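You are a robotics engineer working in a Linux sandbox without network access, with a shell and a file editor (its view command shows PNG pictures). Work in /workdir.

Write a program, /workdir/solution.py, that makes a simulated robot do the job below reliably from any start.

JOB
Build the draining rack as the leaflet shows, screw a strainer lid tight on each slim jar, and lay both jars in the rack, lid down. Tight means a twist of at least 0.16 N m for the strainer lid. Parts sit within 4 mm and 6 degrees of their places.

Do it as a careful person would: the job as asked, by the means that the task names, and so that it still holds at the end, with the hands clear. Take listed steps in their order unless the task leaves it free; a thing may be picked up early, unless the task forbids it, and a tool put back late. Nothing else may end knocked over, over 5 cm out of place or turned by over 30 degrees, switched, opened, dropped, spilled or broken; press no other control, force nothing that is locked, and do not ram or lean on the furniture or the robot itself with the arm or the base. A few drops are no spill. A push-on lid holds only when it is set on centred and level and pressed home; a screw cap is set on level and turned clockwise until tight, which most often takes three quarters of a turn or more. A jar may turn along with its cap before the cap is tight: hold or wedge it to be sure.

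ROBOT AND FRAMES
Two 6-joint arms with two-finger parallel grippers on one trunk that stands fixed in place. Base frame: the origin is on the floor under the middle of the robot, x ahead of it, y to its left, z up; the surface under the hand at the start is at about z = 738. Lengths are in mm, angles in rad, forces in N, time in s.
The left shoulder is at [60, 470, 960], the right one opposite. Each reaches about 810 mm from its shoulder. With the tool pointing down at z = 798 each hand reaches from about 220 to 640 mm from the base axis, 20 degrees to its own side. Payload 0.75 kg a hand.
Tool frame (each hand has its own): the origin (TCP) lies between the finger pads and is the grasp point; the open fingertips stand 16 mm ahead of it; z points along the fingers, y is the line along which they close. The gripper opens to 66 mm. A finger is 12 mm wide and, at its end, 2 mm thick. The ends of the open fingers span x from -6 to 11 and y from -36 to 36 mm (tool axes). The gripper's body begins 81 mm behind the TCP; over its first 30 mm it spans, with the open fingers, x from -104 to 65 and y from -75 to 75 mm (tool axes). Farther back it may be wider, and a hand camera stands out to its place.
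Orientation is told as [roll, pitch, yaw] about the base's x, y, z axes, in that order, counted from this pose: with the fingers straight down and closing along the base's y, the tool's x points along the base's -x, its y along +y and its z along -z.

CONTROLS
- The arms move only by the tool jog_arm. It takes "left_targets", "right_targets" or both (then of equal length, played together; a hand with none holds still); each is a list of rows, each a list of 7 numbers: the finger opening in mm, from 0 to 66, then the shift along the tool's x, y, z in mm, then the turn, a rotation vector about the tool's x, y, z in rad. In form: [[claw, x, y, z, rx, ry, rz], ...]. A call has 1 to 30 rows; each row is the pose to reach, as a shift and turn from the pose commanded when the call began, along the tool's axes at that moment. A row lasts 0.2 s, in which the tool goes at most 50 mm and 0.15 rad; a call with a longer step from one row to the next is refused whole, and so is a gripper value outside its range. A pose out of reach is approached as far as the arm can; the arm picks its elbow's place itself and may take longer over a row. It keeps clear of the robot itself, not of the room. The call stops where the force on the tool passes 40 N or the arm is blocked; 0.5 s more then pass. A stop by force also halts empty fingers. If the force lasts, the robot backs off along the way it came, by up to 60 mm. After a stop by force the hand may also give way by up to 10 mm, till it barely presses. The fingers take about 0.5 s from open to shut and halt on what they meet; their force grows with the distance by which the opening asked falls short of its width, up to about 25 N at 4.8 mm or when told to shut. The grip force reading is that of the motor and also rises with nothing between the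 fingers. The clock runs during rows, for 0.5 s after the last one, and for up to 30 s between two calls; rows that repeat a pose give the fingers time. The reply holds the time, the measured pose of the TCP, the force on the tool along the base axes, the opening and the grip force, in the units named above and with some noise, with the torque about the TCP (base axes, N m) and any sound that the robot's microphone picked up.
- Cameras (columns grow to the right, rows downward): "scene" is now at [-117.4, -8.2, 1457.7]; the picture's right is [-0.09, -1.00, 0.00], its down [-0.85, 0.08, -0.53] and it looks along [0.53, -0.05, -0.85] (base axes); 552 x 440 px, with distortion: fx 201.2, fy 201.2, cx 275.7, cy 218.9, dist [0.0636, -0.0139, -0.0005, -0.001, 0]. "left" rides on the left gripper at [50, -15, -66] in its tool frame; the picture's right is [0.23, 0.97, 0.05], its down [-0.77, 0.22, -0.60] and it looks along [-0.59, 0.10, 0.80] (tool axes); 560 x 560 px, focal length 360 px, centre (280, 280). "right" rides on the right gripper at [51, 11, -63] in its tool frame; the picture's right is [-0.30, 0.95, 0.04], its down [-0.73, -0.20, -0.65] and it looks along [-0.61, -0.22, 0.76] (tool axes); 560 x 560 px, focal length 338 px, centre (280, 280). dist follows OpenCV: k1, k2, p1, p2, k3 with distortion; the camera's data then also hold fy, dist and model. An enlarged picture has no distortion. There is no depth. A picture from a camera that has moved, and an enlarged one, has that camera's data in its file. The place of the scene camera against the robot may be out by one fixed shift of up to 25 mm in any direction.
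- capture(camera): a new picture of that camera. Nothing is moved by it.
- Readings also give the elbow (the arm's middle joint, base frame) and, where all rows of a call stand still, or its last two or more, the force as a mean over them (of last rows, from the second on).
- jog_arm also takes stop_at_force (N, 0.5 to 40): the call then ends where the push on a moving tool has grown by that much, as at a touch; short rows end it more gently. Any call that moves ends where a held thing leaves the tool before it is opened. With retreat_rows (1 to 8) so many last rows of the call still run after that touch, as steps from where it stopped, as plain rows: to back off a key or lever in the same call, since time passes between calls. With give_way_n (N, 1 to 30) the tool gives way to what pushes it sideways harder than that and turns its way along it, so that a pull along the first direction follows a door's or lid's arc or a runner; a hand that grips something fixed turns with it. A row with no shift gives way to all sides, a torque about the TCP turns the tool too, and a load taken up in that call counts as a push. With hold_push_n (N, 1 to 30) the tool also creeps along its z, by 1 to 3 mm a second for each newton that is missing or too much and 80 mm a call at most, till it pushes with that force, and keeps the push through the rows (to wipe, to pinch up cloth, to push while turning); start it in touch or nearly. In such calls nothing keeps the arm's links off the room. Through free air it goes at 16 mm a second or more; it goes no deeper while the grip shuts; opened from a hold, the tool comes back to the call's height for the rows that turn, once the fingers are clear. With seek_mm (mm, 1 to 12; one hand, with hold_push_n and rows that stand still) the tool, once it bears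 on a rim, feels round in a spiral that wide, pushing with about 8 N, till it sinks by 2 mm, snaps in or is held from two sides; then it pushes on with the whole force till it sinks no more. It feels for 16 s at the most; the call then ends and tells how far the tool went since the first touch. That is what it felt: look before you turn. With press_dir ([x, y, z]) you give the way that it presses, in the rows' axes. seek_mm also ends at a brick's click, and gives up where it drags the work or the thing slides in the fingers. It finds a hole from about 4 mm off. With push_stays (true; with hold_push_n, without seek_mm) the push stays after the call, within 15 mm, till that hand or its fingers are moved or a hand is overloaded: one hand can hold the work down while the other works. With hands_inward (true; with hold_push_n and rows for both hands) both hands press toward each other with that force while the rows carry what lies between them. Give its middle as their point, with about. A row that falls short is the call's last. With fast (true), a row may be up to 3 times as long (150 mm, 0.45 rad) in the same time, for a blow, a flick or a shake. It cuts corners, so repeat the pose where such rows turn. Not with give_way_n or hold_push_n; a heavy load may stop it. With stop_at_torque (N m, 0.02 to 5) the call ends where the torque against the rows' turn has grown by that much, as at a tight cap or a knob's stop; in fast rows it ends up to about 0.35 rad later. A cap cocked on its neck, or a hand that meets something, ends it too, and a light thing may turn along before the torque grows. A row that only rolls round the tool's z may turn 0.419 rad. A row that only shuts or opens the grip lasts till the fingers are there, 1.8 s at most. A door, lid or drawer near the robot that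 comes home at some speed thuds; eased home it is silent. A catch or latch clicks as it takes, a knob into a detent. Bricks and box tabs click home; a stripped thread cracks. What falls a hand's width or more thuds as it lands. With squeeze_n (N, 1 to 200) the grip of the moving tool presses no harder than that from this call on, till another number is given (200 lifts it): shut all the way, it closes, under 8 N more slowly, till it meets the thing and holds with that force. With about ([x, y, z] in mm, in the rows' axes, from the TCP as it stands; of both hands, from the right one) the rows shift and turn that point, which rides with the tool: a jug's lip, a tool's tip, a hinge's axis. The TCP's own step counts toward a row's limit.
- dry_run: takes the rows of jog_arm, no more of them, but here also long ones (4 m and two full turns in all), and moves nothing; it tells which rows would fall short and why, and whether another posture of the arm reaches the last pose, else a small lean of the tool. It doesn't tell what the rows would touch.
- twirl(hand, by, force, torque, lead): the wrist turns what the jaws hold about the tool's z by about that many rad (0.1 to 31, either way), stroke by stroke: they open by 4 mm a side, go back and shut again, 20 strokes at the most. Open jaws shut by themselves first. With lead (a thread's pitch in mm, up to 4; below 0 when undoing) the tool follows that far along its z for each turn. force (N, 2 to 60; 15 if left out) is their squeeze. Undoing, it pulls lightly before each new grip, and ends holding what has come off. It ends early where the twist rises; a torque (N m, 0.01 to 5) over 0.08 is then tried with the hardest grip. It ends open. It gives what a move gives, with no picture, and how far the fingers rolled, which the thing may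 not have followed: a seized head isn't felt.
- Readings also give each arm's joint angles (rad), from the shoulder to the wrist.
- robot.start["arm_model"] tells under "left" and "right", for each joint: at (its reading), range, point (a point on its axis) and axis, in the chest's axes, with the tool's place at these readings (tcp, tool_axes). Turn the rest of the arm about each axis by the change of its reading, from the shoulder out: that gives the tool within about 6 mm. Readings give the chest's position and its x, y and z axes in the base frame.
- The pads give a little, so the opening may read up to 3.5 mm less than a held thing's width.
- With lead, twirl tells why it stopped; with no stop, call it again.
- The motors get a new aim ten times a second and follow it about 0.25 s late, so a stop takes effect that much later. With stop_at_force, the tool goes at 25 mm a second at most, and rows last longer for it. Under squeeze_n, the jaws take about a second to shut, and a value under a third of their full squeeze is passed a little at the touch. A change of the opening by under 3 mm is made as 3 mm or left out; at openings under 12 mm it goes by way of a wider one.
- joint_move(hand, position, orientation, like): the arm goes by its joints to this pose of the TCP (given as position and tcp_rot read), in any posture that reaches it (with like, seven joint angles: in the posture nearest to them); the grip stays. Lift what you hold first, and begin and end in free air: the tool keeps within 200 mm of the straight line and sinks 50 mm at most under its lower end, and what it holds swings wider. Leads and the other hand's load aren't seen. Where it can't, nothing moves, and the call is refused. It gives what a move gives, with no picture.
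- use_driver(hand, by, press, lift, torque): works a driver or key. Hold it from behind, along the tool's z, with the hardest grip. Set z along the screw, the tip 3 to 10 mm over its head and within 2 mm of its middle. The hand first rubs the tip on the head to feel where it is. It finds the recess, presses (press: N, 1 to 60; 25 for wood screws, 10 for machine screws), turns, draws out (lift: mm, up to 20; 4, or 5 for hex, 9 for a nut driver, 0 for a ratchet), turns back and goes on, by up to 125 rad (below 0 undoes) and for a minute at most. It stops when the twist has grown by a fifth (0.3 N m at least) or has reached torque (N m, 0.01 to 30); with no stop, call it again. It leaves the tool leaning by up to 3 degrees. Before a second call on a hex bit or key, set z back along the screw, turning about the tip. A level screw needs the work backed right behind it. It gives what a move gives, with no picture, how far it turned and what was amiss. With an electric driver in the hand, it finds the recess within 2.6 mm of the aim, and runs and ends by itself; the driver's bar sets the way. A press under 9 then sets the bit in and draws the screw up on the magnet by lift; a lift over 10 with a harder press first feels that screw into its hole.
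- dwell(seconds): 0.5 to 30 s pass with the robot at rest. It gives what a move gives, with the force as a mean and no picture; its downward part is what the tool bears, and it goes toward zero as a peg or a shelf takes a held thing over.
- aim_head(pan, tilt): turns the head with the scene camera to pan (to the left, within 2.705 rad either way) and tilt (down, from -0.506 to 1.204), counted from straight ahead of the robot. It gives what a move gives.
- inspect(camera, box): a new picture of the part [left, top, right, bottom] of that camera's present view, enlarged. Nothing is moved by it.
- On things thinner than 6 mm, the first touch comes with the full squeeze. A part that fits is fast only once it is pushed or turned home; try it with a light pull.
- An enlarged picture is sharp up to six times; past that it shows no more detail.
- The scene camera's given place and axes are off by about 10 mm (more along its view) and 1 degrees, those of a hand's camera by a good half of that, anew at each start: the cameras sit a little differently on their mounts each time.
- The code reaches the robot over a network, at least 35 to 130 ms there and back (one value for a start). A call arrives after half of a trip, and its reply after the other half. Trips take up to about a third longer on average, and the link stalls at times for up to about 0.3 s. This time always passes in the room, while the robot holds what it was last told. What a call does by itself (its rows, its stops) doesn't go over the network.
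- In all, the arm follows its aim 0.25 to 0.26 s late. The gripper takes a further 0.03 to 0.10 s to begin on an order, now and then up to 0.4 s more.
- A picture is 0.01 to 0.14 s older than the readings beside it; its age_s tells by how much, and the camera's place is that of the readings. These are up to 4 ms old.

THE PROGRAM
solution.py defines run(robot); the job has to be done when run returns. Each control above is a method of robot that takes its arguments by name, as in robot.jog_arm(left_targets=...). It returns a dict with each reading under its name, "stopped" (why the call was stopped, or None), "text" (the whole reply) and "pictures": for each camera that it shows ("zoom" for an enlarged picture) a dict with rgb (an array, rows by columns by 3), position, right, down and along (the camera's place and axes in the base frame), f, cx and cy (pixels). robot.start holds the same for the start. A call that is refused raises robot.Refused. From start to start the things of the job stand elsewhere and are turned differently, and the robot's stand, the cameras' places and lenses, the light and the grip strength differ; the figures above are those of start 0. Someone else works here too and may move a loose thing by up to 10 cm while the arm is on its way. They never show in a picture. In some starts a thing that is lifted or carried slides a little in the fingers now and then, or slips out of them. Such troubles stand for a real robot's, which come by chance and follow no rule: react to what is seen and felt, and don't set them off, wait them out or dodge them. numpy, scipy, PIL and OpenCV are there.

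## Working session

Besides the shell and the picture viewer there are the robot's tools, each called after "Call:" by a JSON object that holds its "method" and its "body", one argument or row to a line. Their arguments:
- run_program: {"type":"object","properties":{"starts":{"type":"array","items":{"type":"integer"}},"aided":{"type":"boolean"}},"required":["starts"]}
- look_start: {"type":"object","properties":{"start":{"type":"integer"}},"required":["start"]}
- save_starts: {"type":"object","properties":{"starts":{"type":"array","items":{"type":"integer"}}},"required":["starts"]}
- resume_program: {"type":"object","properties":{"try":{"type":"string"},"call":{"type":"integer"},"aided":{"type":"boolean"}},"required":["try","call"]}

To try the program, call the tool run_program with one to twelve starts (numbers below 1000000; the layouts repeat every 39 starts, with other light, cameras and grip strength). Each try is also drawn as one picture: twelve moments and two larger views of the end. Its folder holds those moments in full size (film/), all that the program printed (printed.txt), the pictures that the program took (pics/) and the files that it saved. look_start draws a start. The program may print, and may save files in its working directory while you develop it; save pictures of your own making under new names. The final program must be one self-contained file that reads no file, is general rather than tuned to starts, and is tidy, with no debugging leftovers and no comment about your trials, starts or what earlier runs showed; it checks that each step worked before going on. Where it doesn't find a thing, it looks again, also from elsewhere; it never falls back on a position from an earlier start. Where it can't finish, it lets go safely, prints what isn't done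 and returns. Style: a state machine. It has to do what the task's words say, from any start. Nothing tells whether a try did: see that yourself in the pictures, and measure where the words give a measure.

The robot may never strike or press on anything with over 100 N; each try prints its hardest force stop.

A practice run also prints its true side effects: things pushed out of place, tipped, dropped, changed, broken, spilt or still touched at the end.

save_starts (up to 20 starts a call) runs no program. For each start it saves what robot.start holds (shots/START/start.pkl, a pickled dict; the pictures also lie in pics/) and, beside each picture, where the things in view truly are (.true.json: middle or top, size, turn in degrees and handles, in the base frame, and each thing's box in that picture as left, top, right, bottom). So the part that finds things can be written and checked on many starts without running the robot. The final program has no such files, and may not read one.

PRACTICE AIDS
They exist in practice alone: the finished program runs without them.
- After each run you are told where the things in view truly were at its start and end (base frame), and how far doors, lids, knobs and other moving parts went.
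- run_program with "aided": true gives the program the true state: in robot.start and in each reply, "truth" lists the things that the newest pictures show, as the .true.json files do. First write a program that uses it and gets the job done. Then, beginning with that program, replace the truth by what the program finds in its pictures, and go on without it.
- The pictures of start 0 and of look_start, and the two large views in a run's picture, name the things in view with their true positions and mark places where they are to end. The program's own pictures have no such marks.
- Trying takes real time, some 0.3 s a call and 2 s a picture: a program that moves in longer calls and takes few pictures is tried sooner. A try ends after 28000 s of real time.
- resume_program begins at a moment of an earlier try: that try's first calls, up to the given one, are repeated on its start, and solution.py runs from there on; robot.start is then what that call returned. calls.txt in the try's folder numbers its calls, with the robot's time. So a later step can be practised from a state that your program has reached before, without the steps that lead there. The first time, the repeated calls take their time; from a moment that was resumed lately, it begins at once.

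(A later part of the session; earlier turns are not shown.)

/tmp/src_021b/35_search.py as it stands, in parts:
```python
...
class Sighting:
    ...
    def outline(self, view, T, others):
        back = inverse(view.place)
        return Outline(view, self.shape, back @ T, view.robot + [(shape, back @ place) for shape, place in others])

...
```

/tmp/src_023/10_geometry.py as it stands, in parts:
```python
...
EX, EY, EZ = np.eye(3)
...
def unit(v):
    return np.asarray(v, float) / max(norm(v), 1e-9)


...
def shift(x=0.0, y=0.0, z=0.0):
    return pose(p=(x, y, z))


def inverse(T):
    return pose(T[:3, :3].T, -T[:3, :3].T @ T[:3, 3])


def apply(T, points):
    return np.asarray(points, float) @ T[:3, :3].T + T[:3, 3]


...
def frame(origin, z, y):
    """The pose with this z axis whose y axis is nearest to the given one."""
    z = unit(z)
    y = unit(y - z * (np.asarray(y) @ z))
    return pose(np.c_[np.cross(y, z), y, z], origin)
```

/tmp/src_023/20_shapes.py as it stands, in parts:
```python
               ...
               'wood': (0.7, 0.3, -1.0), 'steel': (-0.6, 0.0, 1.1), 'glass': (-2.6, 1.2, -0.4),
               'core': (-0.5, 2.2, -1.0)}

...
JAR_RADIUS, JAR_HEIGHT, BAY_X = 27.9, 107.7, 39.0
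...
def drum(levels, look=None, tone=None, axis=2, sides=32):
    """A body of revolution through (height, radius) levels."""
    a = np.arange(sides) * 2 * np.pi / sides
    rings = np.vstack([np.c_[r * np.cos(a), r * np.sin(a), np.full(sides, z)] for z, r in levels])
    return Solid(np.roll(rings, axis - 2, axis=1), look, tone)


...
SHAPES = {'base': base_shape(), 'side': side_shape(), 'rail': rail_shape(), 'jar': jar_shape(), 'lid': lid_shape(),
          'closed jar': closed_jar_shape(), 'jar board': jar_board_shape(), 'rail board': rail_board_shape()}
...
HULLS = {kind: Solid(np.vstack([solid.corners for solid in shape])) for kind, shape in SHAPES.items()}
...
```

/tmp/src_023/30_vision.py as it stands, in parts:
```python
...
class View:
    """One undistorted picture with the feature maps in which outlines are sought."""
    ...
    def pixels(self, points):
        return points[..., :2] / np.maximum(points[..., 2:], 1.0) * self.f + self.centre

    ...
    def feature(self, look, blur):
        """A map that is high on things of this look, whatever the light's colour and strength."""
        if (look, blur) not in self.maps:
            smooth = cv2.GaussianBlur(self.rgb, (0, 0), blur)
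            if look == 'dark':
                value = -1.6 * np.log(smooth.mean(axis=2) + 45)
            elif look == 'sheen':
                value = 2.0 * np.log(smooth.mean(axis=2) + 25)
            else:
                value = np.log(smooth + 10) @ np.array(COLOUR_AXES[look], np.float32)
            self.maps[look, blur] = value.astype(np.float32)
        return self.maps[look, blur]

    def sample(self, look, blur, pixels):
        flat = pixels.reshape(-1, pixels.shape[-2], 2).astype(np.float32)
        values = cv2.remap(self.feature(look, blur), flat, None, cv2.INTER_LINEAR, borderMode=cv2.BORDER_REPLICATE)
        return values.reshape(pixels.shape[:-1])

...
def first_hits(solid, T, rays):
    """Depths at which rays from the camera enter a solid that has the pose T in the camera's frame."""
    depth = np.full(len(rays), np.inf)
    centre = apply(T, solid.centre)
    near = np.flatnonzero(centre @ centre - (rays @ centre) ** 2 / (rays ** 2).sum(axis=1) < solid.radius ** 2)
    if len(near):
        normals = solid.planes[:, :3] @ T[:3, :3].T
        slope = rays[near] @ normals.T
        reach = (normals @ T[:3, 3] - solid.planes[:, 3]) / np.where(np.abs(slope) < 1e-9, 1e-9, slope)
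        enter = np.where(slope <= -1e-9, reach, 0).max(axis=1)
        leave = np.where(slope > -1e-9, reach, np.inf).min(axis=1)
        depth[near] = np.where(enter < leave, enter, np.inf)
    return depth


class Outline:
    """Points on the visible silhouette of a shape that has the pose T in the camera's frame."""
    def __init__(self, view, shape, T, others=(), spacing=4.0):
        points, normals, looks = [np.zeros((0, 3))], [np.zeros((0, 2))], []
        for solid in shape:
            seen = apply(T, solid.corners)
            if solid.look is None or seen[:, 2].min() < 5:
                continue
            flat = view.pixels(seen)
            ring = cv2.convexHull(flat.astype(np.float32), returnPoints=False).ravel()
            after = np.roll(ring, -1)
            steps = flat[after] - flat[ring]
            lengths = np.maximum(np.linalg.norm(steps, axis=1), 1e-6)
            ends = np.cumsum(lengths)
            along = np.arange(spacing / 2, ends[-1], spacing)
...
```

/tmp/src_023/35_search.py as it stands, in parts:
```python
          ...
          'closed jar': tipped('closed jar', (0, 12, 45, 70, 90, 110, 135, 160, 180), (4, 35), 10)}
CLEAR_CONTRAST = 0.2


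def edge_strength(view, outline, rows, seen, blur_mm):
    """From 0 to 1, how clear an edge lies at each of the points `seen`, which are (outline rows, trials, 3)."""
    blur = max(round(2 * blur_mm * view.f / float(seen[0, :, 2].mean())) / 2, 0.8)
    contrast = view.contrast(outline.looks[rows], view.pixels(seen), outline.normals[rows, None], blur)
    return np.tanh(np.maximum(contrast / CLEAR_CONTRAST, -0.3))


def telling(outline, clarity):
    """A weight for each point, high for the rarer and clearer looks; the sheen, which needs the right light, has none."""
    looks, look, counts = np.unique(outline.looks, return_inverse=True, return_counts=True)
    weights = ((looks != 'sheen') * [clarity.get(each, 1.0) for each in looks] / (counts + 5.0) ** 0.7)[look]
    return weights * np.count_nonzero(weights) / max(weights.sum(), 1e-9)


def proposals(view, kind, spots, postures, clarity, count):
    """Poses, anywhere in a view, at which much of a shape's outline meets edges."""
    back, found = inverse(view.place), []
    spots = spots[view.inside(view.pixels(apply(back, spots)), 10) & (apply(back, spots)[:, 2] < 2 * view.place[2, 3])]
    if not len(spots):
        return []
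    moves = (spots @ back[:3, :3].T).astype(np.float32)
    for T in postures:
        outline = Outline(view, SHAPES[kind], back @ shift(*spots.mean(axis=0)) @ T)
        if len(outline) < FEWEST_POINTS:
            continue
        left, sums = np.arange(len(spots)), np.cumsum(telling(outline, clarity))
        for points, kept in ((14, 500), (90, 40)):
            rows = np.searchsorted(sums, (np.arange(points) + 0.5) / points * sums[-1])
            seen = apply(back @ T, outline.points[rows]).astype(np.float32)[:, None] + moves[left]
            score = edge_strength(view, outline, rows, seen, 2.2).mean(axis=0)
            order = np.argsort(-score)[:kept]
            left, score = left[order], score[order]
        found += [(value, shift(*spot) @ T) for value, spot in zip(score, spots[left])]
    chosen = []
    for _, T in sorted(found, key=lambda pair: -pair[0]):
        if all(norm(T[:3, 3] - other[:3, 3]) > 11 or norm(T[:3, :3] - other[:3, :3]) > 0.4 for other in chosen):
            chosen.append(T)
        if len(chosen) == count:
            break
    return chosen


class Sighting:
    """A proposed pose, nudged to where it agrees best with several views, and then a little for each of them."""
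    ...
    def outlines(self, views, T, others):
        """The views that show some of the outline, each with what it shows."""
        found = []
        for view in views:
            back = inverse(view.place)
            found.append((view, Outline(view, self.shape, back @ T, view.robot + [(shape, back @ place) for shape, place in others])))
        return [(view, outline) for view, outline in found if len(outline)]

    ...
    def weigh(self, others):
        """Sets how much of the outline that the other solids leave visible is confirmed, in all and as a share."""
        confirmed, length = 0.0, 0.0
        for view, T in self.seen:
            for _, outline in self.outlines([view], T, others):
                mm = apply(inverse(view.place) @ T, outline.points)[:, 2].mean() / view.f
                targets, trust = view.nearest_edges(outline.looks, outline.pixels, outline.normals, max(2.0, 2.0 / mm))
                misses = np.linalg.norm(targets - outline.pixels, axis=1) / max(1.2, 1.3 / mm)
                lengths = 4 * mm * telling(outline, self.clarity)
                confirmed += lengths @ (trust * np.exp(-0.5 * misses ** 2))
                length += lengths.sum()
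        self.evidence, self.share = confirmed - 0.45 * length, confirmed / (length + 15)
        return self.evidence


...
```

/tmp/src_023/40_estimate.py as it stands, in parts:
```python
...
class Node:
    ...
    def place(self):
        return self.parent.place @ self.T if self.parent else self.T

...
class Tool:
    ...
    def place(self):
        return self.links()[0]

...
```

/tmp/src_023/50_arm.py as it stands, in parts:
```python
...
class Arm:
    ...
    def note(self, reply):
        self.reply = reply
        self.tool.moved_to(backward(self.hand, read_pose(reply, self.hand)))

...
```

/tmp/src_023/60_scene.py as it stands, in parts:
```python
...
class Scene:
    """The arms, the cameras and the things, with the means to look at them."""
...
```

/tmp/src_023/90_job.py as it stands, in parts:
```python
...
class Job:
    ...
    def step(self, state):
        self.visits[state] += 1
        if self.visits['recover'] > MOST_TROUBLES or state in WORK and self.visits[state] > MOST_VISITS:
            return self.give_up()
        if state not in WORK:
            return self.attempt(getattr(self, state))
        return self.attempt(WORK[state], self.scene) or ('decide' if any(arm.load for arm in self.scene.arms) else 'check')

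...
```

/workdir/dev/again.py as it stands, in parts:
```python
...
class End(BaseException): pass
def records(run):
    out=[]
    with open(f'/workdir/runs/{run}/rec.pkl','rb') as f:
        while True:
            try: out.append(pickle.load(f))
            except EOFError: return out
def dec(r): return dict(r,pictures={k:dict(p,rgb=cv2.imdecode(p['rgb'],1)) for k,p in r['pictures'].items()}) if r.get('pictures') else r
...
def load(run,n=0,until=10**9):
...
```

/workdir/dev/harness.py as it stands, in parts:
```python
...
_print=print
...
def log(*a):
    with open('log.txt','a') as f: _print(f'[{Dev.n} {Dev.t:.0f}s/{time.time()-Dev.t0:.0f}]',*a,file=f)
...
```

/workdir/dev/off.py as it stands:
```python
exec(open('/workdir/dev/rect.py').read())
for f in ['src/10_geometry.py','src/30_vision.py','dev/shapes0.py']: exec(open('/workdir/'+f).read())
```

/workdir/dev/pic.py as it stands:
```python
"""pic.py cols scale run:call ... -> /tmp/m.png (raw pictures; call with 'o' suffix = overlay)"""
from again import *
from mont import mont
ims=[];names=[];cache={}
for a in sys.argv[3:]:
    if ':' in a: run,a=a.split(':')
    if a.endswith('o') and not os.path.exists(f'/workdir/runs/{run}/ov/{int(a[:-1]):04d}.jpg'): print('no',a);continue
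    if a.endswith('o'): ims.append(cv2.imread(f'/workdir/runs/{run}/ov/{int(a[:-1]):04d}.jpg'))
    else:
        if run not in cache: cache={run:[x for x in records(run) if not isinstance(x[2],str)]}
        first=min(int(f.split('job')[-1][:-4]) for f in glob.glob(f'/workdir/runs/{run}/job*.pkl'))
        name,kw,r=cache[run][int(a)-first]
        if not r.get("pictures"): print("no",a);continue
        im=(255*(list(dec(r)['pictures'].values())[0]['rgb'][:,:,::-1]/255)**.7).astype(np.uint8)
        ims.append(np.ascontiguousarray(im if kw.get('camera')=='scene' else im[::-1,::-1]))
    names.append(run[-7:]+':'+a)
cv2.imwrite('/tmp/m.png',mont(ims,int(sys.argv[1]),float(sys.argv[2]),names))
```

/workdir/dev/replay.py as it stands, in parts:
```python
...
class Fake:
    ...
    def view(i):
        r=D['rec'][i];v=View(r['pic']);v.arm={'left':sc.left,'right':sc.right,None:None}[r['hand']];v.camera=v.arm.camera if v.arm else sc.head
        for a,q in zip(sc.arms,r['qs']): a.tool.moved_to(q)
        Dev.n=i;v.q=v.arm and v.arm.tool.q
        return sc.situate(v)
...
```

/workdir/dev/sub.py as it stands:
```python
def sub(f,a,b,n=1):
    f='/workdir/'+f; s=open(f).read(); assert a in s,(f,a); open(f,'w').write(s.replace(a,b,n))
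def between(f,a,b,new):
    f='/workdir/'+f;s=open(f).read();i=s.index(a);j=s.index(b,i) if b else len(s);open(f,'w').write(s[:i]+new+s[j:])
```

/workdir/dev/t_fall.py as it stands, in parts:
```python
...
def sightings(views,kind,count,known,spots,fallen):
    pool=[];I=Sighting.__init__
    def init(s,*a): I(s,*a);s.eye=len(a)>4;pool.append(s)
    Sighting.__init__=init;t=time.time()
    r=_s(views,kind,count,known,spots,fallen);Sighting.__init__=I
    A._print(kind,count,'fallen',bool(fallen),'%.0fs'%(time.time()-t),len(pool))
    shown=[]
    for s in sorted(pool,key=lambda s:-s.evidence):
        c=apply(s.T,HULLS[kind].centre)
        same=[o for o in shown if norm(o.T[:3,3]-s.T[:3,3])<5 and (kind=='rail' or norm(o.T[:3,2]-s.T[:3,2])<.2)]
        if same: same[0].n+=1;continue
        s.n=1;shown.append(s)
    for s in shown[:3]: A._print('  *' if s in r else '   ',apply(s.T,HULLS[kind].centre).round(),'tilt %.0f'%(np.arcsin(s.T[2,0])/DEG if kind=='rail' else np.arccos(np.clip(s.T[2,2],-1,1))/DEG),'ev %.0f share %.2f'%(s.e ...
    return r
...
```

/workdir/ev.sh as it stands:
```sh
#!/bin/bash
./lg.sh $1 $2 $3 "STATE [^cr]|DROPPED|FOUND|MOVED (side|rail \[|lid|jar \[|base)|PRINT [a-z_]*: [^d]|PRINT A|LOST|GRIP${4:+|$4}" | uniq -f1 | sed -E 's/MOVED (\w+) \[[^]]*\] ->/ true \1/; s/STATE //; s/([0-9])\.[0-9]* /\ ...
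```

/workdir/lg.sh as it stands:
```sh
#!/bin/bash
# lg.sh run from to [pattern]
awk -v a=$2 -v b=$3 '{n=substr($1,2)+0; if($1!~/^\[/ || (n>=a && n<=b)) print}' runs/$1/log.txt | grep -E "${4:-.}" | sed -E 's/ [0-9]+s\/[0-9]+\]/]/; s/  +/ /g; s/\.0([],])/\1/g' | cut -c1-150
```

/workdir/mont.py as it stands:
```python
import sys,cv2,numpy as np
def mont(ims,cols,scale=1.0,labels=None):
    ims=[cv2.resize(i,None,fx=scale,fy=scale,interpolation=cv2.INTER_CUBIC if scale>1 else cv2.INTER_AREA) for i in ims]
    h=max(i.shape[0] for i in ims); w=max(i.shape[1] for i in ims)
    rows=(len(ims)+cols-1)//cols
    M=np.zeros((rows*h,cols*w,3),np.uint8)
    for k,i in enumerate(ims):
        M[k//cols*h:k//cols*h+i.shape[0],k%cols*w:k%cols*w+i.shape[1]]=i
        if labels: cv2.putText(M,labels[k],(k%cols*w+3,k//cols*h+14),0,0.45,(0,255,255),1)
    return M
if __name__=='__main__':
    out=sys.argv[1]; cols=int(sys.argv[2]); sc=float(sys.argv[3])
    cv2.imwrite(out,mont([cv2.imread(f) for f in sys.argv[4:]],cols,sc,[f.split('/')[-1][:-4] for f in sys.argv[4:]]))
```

View /tmp/m.png

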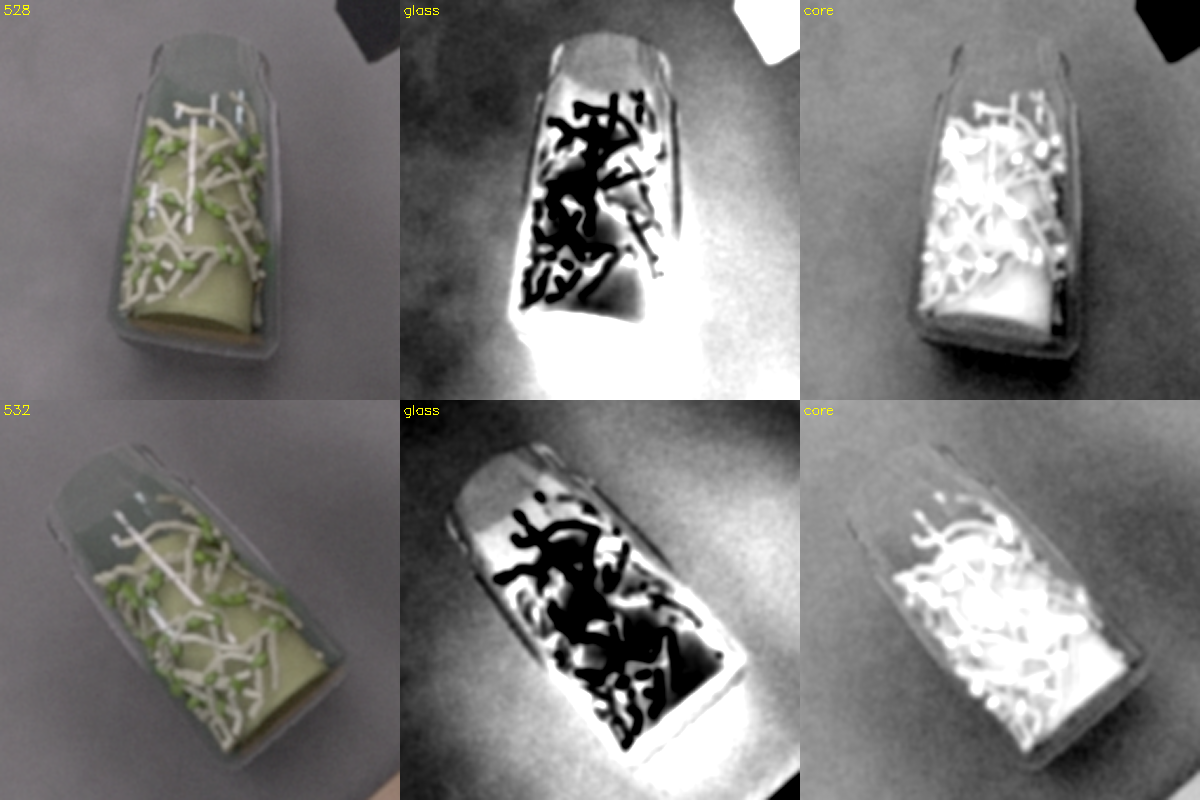

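```bash
cd /workdir && for r in runs/02[123]_*; do n=$(basename $r); awk -v n=$n '/STATE search/{s=substr($1,2)} /FOUND (closed )?jar/{if(s!=l){print n":"s, $0; l=s}}' $r/log.txt | sed -E 's/ \[[0-9]+ [0-9]+s\/[0-9]+\]//; s/  +/ /g'; done; cat dev/sub.py
```

```text
022_start0:648 FOUND jar [ 588. -316. 59.] tilt 0 ev 520 sh 0.87
022_start0:1132 FOUND closed jar [442. -85. 63.] tilt 2 ev 166 sh 0.67
022_start3:567 FOUND jar [ 395. -175. 26.] tilt 90 ev 228 sh 0.64
022_start3:686 FOUND jar [ 504. -157. 52.] tilt 0 ev 536 sh 0.84
022_start3:1023 FOUND closed jar [288. -51. 98.] tilt 135 ev 522 sh 0.75
023_start0:558 FOUND jar [ 587. -319. 60.] tilt 1 ev 572 sh 0.85
023_start0:948 FOUND closed jar [438. -92. 55.] tilt 0 ev 762 sh 0.87
023_start0:996 FOUND closed jar
023_start1:759 FOUND closed jar [626. -57. 27.] tilt 90 ev 140 sh 0.54
023_start1:801 FOUND jar
023_start11:831 FOUND closed jar [ 513. -130. 34.] tilt 89 ev 359 sh 0.65
023_start11:868 FOUND jar [ 602. -212. 59.] tilt 0 ev 578 sh 0.87
023_start11:1011 FOUND closed jar [429. -45. 35.] tilt 78 ev 504 sh 0.75
023_start8:578 FOUND jar
023_start8:660 FOUND jar
def sub(f,a,b,n=1):
    f='/workdir/'+f; s=open(f).read(); assert a in s,(f,a); open(f,'w').write(s.replace(a,b,n))
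def between(f,a,b,new):
    f='/workdir/'+f;s=open(f).read();i=s.index(a);j=s.index(b,i) if b else len(s);open(f,'w').write(s[:i]+new+s[j:])
```

```bash
cd /workdir && ./py - <<'E'
from sub import sub, between
sub('src/20_shapes.py',"'core': (-0.5, 2.2, -1.0)}","'core': (-0.5, 2.2, -1.0), 'sprouts': (-1.1, 2.7, -1.6)}")
sub('src/35_search.py',"CLEAR_CONTRAST = 0.2\n","""SPROUTS = drum([(4, 21), (71, 21)], 'sprouts')  # too ragged to measure by, but plain to see
SOUGHT = {kind: shape + [SPROUTS] * (kind in ('jar', 'closed jar')) for kind, shape in SHAPES.items()}
CLEAR_CONTRAST = 0.2
""")
E
grep -n "drum(\[(4, 22)" src/20_shapes.py; cat py
```

```text
94:    return [drum([(0, 24.3), (4, JAR_RADIUS), (86.3, JAR_RADIUS), (94, 24.4)], 'glass'), drum([(4, 22), (69.5, 22)]),
#!/bin/bash
PYTHONPATH=/workdir/dev:/workdir:$PYTHONPATH exec python "$@"
```

```bash
cd /workdir && ./py - <<'E'
from sub import sub, between
between('src/35_search.py',"SPROUTS = drum","CLEAR_CONTRAST","")
sub('src/20_shapes.py',"""'glass'), drum([(4, 22), (69.5, 22)]),
            drum([(94, 24.4), (JAR_HEIGHT, 24.4)], 'glass'), drum([(70.3, 15.9), (70.4, 15.9)], 'core')]""","""'glass'),
            drum([(4, 22), (69.5, 22)], 'sprouts'), drum([(94, 24.4), (JAR_HEIGHT, 24.4)], 'glass'),
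            drum([(70.3, 15.9), (70.4, 15.9)], 'core')]""")
sub('src/30_vision.py','''in the camera's frame."""

    def __init__(self, view, shape, T, others=(), spacing=4.0):''','''in the camera's frame."""

    def __init__(self, view, shape, T, others=(), seeking=False, spacing=4.0):
        """Sprouts are too ragged to measure by, and a sheen is too chancy to seek by."""''')
sub('src/30_vision.py',"if solid.look is None or","if solid.look in (None, 'sheen' if seeking else 'sprouts') or")
sub('src/35_search.py','''high for the rarer and clearer looks; the sheen, which needs the right light, has none."""''','''high for the rarer and clearer looks."""''')
sub('src/35_search.py',"""((looks != 'sheen') * [clarity.get(each, 1.0) for each in looks] / (counts + 5.0) ** 0.7)[look]
    return weights * np.count_nonzero(weights) / max(weights.sum(), 1e-9)""","""([clarity.get(each, 1.0) for each in looks] / (counts + 5.0) ** 0.7)[look]
    return weights / weights.mean()""")
sub('src/35_search.py',"back @ shift(*spots.mean(axis=0)) @ T)","back @ shift(*spots.mean(axis=0)) @ T, seeking=True)")
sub('src/35_search.py',"""            found.append((view, Outline(view, self.shape, back @ T, view.robot + [(shape, back @ place) for shape, place in others])))""",
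"""            screens = view.robot + [(shape, back @ place) for shape, place in others]
            found.append((view, Outline(view, self.shape, back @ T, screens, seeking=True)))""")
sub('src/35_search.py',"""                mm = apply(inverse(view.place) @ T, outline.points)[:, 2].mean() / view.f
""","""                seen = apply(inverse(view.place) @ T, outline.points)
                mm = seen[:, 2].mean() / view.f
""")
sub('src/35_search.py',"""                confirmed += lengths @ (trust * np.exp(-0.5 * misses ** 2))
""","""                ragged = edge_strength(view, outline, slice(None), seen[:, None], 2.5)[:, 0]
                confirmed += lengths @ np.where(outline.looks == 'sprouts', ragged, trust * np.exp(-0.5 * misses ** 2))
""")
E
sed -i "s/,'n',s.n,s.eye)/,'n',s.n,s.eye,s.T[:3,2].round(1))/" dev/t_fall.py
(./py dev/t_fall.py 024_start48:521 2>&1 | head -24;  ./py dev/t_fall.py 023_start1:759 801 022_start3:567 022_start0:1132 023_start0:996 023_start11:831 2>&1 | head -60)
```

```text
jar 1 fallen True 11s 60
  * [531. -87.  27.] tilt 96 ev 342 share 0.61 n 9 True [ 0.2  1.  -0.1]
    [531. -87.  29.] tilt 89 ev 333 share 0.60 n 5 True [0.2 1.  0. ]
    [ 528. -118.   22.] tilt 106 ev 204 share 0.54 n 11 True [-0.1 -1.  -0.3]
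[('jar', [535.0, -84.0, 775.0], 90)] 746.0
closed jar 1 fallen True 24s 60
  * [625. -58.  28.] tilt 90 ev 349 share 0.61 n 7 True [ 0.6 -0.8  0. ]
    [622. -58.  32.] tilt 95 ev 275 share 0.57 n 5 True [ 0.7 -0.7 -0.1]
    [624. -58.  29.] tilt 83 ev 253 share 0.57 n 2 True [ 0.6 -0.8  0.1]
[('jar', [626.0, -54.0, 769.0], 89), ('lid', [659.0, -92.0, 770.0], 89)] 743.0
lid 1 fallen True 14s 60
  * [ 412. -223.   14.] tilt 9 ev 618 share 0.95 n 25 True [-0.1  0.1  1. ]
    [ 412. -223.   14.] tilt 167 ev 355 share 0.91 n 19 True [ 0.2 -0.1 -1. ]
    [ 412. -223.   13.] tilt 172 ev 308 share 0.88 n 3 True [ 0.1  0.1 -1. ]
jar 1 fallen True 10s 60
    [671. -71.   9.] tilt 116 ev 75 share 0.53 n 3 True [ 0.6  0.6 -0.4]
    [669. -71.  12.] tilt 118 ev 67 share 0.52 n 3 True [ 0.6  0.6 -0.5]
    [668. -69.  16.] tilt 112 ev 64 share 0.51 n 2 True [ 0.5  0.8 -0.4]
jar 1 fallen True 9s 60
    [659. -76.  22.] tilt 122 ev 106 share 0.56 n 6 True [ 0.7  0.5 -0.5]
    [666. -70.  15.] tilt 115 ev 74 share 0.53 n 8 True [ 0.6  0.7 -0.4]
    [ 463. -366.   39.] tilt 93 ev 64 share 0.50 n 1 True [-1.  -0.2 -0.1]
jar 1 fallen True 9s 60
    [619. -68.  33.] tilt 106 ev 252 share 0.66 n 1 True [-0.5  0.8 -0.3]
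    [634. -93.  44.] tilt 126 ev 220 share 0.64 n 1 True [ 0.8 -0.1 -0.6]
    [615. -68.  38.] tilt 94 ev 200 share 0.62 n 1 True [-0.7  0.8 -0.1]
jar 1 fallen True 12s 60
    [ 434. -222.   -4.] tilt 132 ev 111 share 0.53 n 3 True [ 0.7  0.1 -0.7]
    [ 432. -236.  -10.] tilt 131 ev 83 share 0.53 n 1 True [ 0.6 -0.5 -0.7]
    [ 436. -226.   -8.] tilt 133 ev 82 share 0.52 n 3 True [ 0.7 -0.1 -0.7]
end 848 inspect
[('jar', [626.0, -54.0, 769.0], 89), ('jar', [470.0, -362.0, 777.0], 90), ('lid', [421.0, -222.0, 754.0], 10), ('lid', [659.0, -92.0, 770.0], 89)] 743.0
end 573 inspect
[('jar', [400.0, -173.0, 770.0], 90)] 742.0
end 1132 dwell
[('jar', [419.0, 45.0, 815.0], 178), ('lid', [418.0, 44.0, 765.0], 178)] 736.0
closed jar 1 fallen True 27s 60
    [441. -91.  56.] tilt 2 ev 509 share 0.76 n 13 True [-0. -0.  1.]
    [432. -93.  64.] tilt 0 ev 446 share 0.67 n 1 False [0. 0. 1.]
    [447. -91.  53.] tilt 6 ev 337 share 0.76 n 1 True [-0.1 -0.   1. ]
closed jar 1 fallen True 24s 60
  * [425.   9.  27.] tilt 89 ev 499 share 0.66 n 2 True [-0.8  0.6  0. ]
    [442. -93.  55.] tilt 1 ev 498 share 0.74 n 11 True [-0.  0.  1.]
    [432. -92.  60.] tilt 0 ev 446 share 0.66 n 2 False [0. 0. 1.]
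[('jar', [424.0, 8.0, 766.0], 89), ('lid', [385.0, 40.0, 767.0], 89)] 736.0
closed jar 1 fallen True 25s 60
  * [ 513. -130.   37.] tilt 90 ev 314 share 0.57 n 19 True [ 0.6 -0.8 -0. ]
    [ 509. -132.   37.] tilt 94 ev 198 share 0.53 n 1 True [ 0.7 -0.7 -0.1]
    [ 512. -130.   38.] tilt 96 ev 172 share 0.52 n 2 True [ 0.6 -0.8 -0.1]
[('jar', [507.0, -128.0, 781.0], 89), ('lid', [537.0, -168.0, 782.0], 89)] 745.0
```

```bash
cd /workdir && ./ev.sh 023_start1 795 900; ./py dev/pic.py 3 0.75 023_start1:804 808 810 812 850 852 854 856 858
```

```text
[798]  true lid [421, -222, 754] 149 10
[798]  true jar [470, -362, 777] 105 90
[801] LOST lid [ 442 -278 751]
[801] search
[814] FOUND lid [ 412 -223 14] tilt 9 ev 618 sh 0.95
[823] FOUND jar
[847] FOUND jar [ 462 -364 35] tilt 89 ev 161 sh 0.61
[847] take_jar
[847] GRIP right jar [ 462 -364 35] [ 0 0 77]
[865] stand_jar
[873]  true jar [454, -68, 795] 157 180
[875] hold_jar
[877] GRIP left jar [455 -71 54] [ 1 2 77]
[891] take_lid
[891] GRIP right lid [ 413 -223 13] [ 2 -2 18]
no 852
no 856
```

View /tmp/m.png

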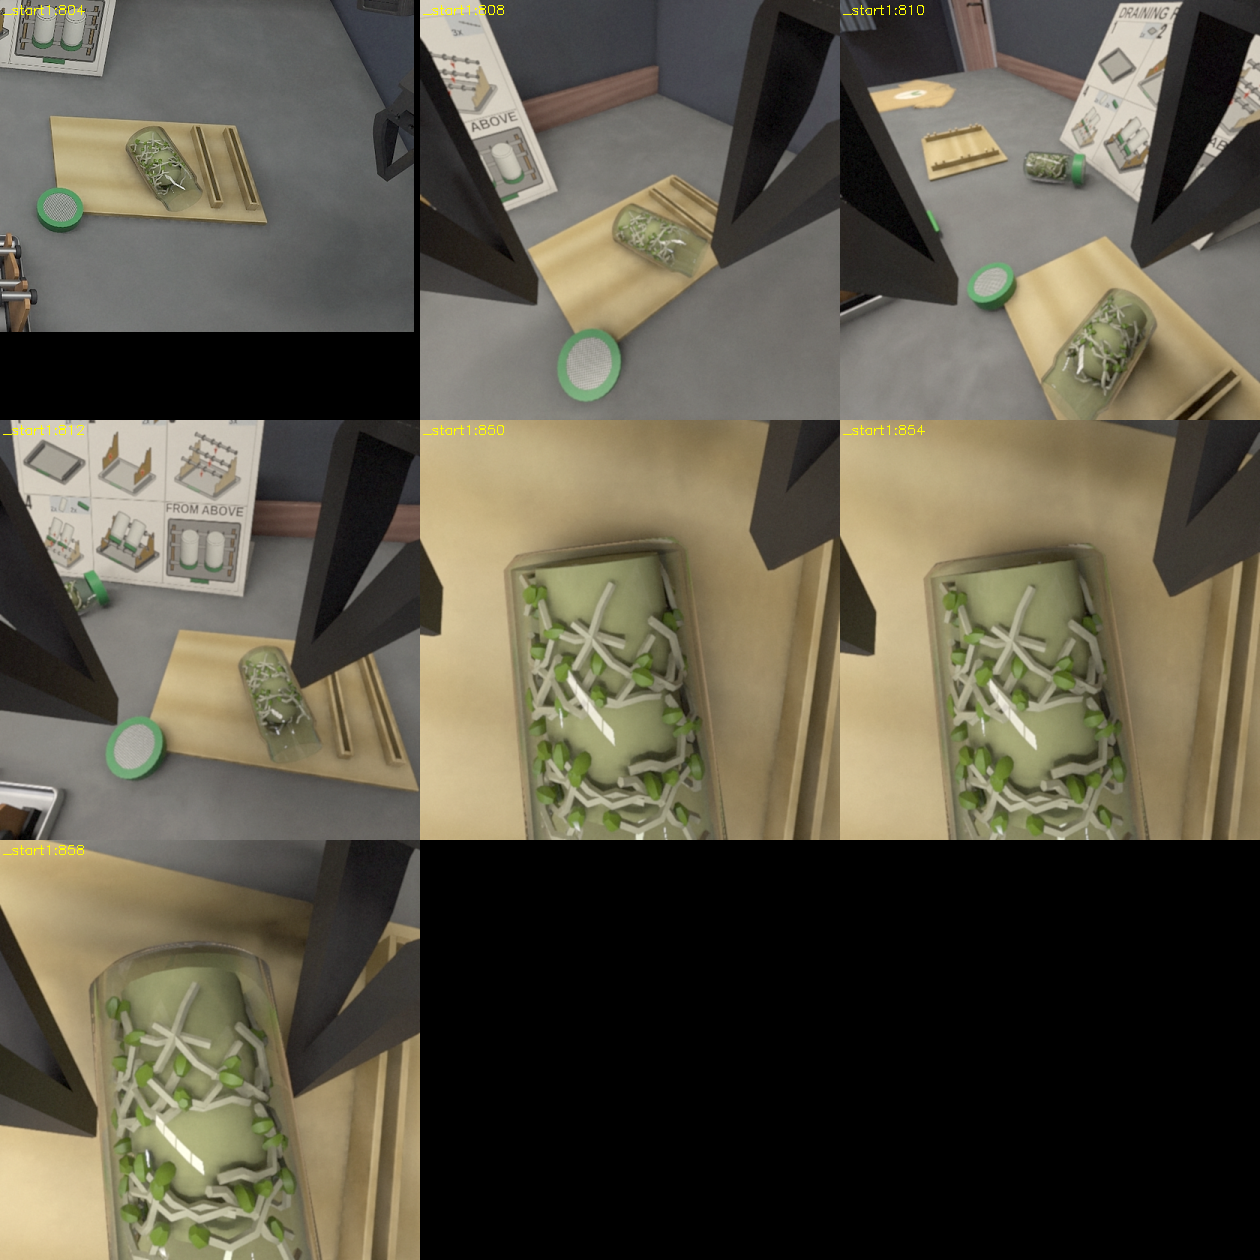

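```bash
cd /workdir && ./py - <<'E'
from sub import sub, between
sub('src/20_shapes.py',", 'sprouts': (-1.1, 2.7, -1.6)}","}")
sub('src/30_vision.py',"""            else:
                value = np.log(smooth + 10)""","""            elif look == 'sprouts':
                grain = np.minimum(8 * np.abs(self.feature('sheen', 0.8) - self.feature('sheen', 2.0)), 0.8)
                green = np.clip(14 * (self.feature('green', 2.0) - np.median(self.feature('green', 2.0))), 0, 1)
                value = cv2.GaussianBlur(grain * green, (0, 0), blur)
            else:
                value = np.log(smooth + 10)""")
E
cat > dev/t_feat.py <<'E'
from again import *
from mont import mont
ims=[];names=[]
for a in sys.argv[1:]:
    run,call=a.split(':')
    rec=[x_ for x_ in records(run) if not isinstance(x_[2],str)]
    v=View(list(dec(rec[int(call)][2])['pictures'].values())[0])
    flip=lambda m:np.ascontiguousarray(m[::-1,::-1] if rec[int(call)][1]['camera']!='scene' else m)
    m=flip(v.feature('sprouts',2.5));ims.append(cv2.cvtColor(np.clip(m*400,0,255).astype(np.uint8),cv2.COLOR_GRAY2BGR));names.append(call)
cv2.imwrite('/tmp/m.png',mont(ims,3,.7,names))
E
./py dev/t_feat.py 024_start48:528 024_start48:532 024_start48:524 023_start1:804 023_start1:808 023_start1:810
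```

```text
(no output)
```

View /tmp/m.png

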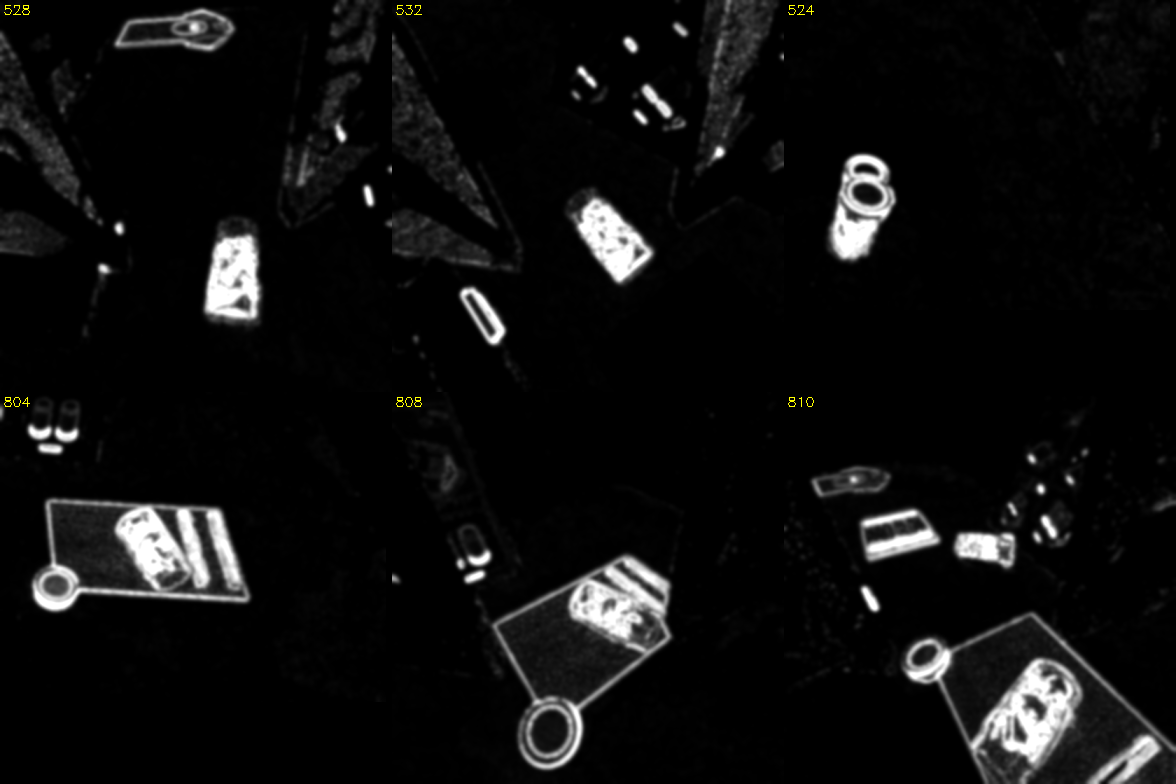

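```bash
cd /workdir && (./py dev/t_fall.py 024_start48:521 023_start1:801 2>&1 | head -24 > /tmp/a.txt &  ./py dev/t_fall.py 023_start1:759 023_start0:996 023_start11:831 2>&1 | head -60; wait; cat /tmp/a.txt); ls dev
```

```text
closed jar 1 fallen True 26s 60
  * [615. -66.  40.] tilt 107 ev 182 share 0.53 n 6 True [ 0.8 -0.5 -0.3]
    [614. -67.  43.] tilt 111 ev 153 share 0.52 n 4 True [ 0.8 -0.5 -0.4]
    [622. -58.  27.] tilt 89 ev 152 share 0.52 n 6 True [ 0.6 -0.8  0. ]
[('jar', [626.0, -54.0, 769.0], 89), ('lid', [659.0, -92.0, 770.0], 89)] 743.0
closed jar 1 fallen True 24s 60
    [440. -92.  55.] tilt 0 ev 624 share 0.78 n 15 True [ 0. -0.  1.]
    [432. -93.  64.] tilt 0 ev 546 share 0.72 n 2 False [0. 0. 1.]
    [436. -93.  57.] tilt 4 ev 390 share 0.66 n 1 True [0.1 0.  1. ]
closed jar 1 fallen True 23s 60
    [440. -93.  56.] tilt 0 ev 587 share 0.75 n 12 True [-0.  0.  1.]
    [432. -92.  60.] tilt 0 ev 564 share 0.71 n 5 False [0. 0. 1.]
  * [423.   8.  28.] tilt 89 ev 429 share 0.63 n 2 True [-0.8  0.6  0. ]
[('jar', [424.0, 8.0, 766.0], 89), ('lid', [385.0, 40.0, 767.0], 89)] 736.0
closed jar 1 fallen True 29s 60
  * [ 512. -130.   34.] tilt 88 ev 427 share 0.62 n 11 True [ 0.6 -0.8  0. ]
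    [ 511. -132.   35.] tilt 89 ev 342 share 0.58 n 3 True [ 0.6 -0.8  0. ]
    [ 509. -132.   38.] tilt 94 ev 249 share 0.54 n 3 True [ 0.7 -0.7 -0.1]
[('jar', [507.0, -128.0, 781.0], 89), ('lid', [537.0, -168.0, 782.0], 89)] 745.0
jar 1 fallen True 11s 60
  * [535. -89.  32.] tilt 95 ev 218 share 0.55 n 8 True [ 0.2  1.  -0.1]
    [529. -87.  39.] tilt 85 ev 182 share 0.53 n 4 True [0.1 1.  0.1]
    [529. -88.  37.] tilt 80 ev 153 share 0.52 n 2 True [0.1 1.  0.2]
[('jar', [535.0, -84.0, 775.0], 90)] 746.0
lid 1 fallen True 13s 60
  * [ 412. -223.   14.] tilt 9 ev 618 share 0.95 n 25 True [-0.1  0.1  1. ]
    [ 412. -223.   14.] tilt 167 ev 355 share 0.91 n 19 True [ 0.2 -0.1 -1. ]
    [ 412. -223.   13.] tilt 172 ev 308 share 0.88 n 3 True [ 0.1  0.1 -1. ]
jar 1 fallen True 9s 60
    [625. -72.  30.] tilt 92 ev 145 share 0.60 n 2 True [-0.4  0.9 -0. ]
    [615. -59.  33.] tilt 120 ev 98 share 0.57 n 1 True [-0.   0.9 -0.5]
    [ 465. -362.   40.] tilt 85 ev 78 share 0.53 n 2 True [-1.  -0.2  0.1]
jar 1 fallen True 9s 60
    [ 458. -359.   48.] tilt 72 ev 78 share 0.51 n 1 True [-0.9 -0.1  0.3]
    [621. -70.  34.] tilt 103 ev 59 share 0.50 n 1 True [-0.3  0.9 -0.2]
    [ 464. -359.   44.] tilt 81 ev 51 share 0.49 n 5 True [-1.  -0.1  0.2]
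jar 1 fallen True 9s 60
    [653. -89.  26.] tilt 123 ev 170 share 0.61 n 2 True [ 0.8 -0.1 -0.5]
    [628. -71.  30.] tilt 95 ev 160 share 0.59 n 2 True [-0.4  0.9 -0.1]
  * [597. -69.  60.] tilt 99 ev 156 share 0.57 n 2 True [-0.5  0.8 -0.2]
[('jar', [626.0, -54.0, 769.0], 89), ('jar', [470.0, -362.0, 777.0], 90), ('lid', [421.0, -222.0, 754.0], 10), ('lid', [659.0, -92.0, 770.0], 89)] 743.0
again.py
ba.py
ba2.py
base.py
bl.py
cal1.py
cal2.py
cal3.py
collect.py
common.py
drop.py
e1.py
e2.py
e3.py
e4.py
e5.py
e6.py
e7.py
e8.py
e9.py
fing.py
grab_sides.py
harness.py
kin_test.py
lib.py
off.py
pic.py
rd.py
rect.py
replay.py
shapes0.py
shp.py
sub.py
t_base.py
t_cam.py
t_det.py
t_fall.py
t_feat.py
t_show.py
t_sidepic.py
t_sides.py
```

```bash
cd /workdir && cat > dev/t_prof.py <<'E'
from again import *
import again as A
from mont import mont
_s=A.sightings
ims=[]
def sightings(views,kind,count,known,spots,fallen):
    if 'jar' not in kind or not fallen: return _s(views,kind,count,known,spots,fallen)
    solids=[(SHAPES[o],T) for o,T in known]
    T=frame(c,z,EZ)@shift(*-HULLS[kind].centre)
    SHAPES[kind][1].look=None
    s=Sighting(views,kind,T,solids,views[0].place[:3,3]);A._print(apply(s.T,HULLS[kind].centre).round(),s.T[:3,2],s.weigh(solids))
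    SHAPES[kind][1].look='sprouts'
    for v,T in s.seen:
        C=inverse(v.place)@T;side=unit(np.cross(C[:3,2],C[:3,3]))
        zz,rr=np.meshgrid(np.arange(-20,130,.5),np.arange(-40,40,.5),indexing='ij')
        px=v.pixels(C[:3,3]+zz[...,None]*C[:3,2]+rr[...,None]*side)
        m=np.clip(v.sample('sprouts',1.5,px)*300,0,255).astype(np.uint8)
        m=np.hstack([cv2.remap(v.rgb[:,:,::-1],px.astype(np.float32),None,1).astype(np.uint8),cv2.cvtColor(m,cv2.COLOR_GRAY2BGR)])
        cv2.rectangle(m,(160+36,48),(160+124,179),(0,0,255));ims.append(m)
    raise End('ok')
A.sightings=sightings
_r=Scene.recall
def tape_move(sc,arm,*a):
    rec=sc.robot._r.rec
    while rec and rec[0][0]=='jog_arm' and arm.hand+'_targets' in rec[0][1]: arm.note(sc.robot.jog_arm())
Scene.travel=tape_move
for run,n,c,z in (('024_start48',521,(535,-87,27),(.2,1,0)),('023_start1',759,(625,-58,28),(.65,-.75,0)),('023_start1',801,(465,-362,36),(-1,-.2,0))):
    job,state=load(run,n)
    try: job.step(state)
    except End as e: pass
cv2.imwrite('/tmp/m.png',mont(ims,4,1,['']*len(ims)))
E
./py dev/t_prof.py
```

```text
[533. -89.  19.] [ 0.19  0.97 -0.15] 41.62598543902561
[625. -58.  28.] [ 0.64 -0.77  0.01] 107.24395439424404
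[ 460. -360.   43.] [-0.97 -0.07  0.23] 88.54919772126769
```

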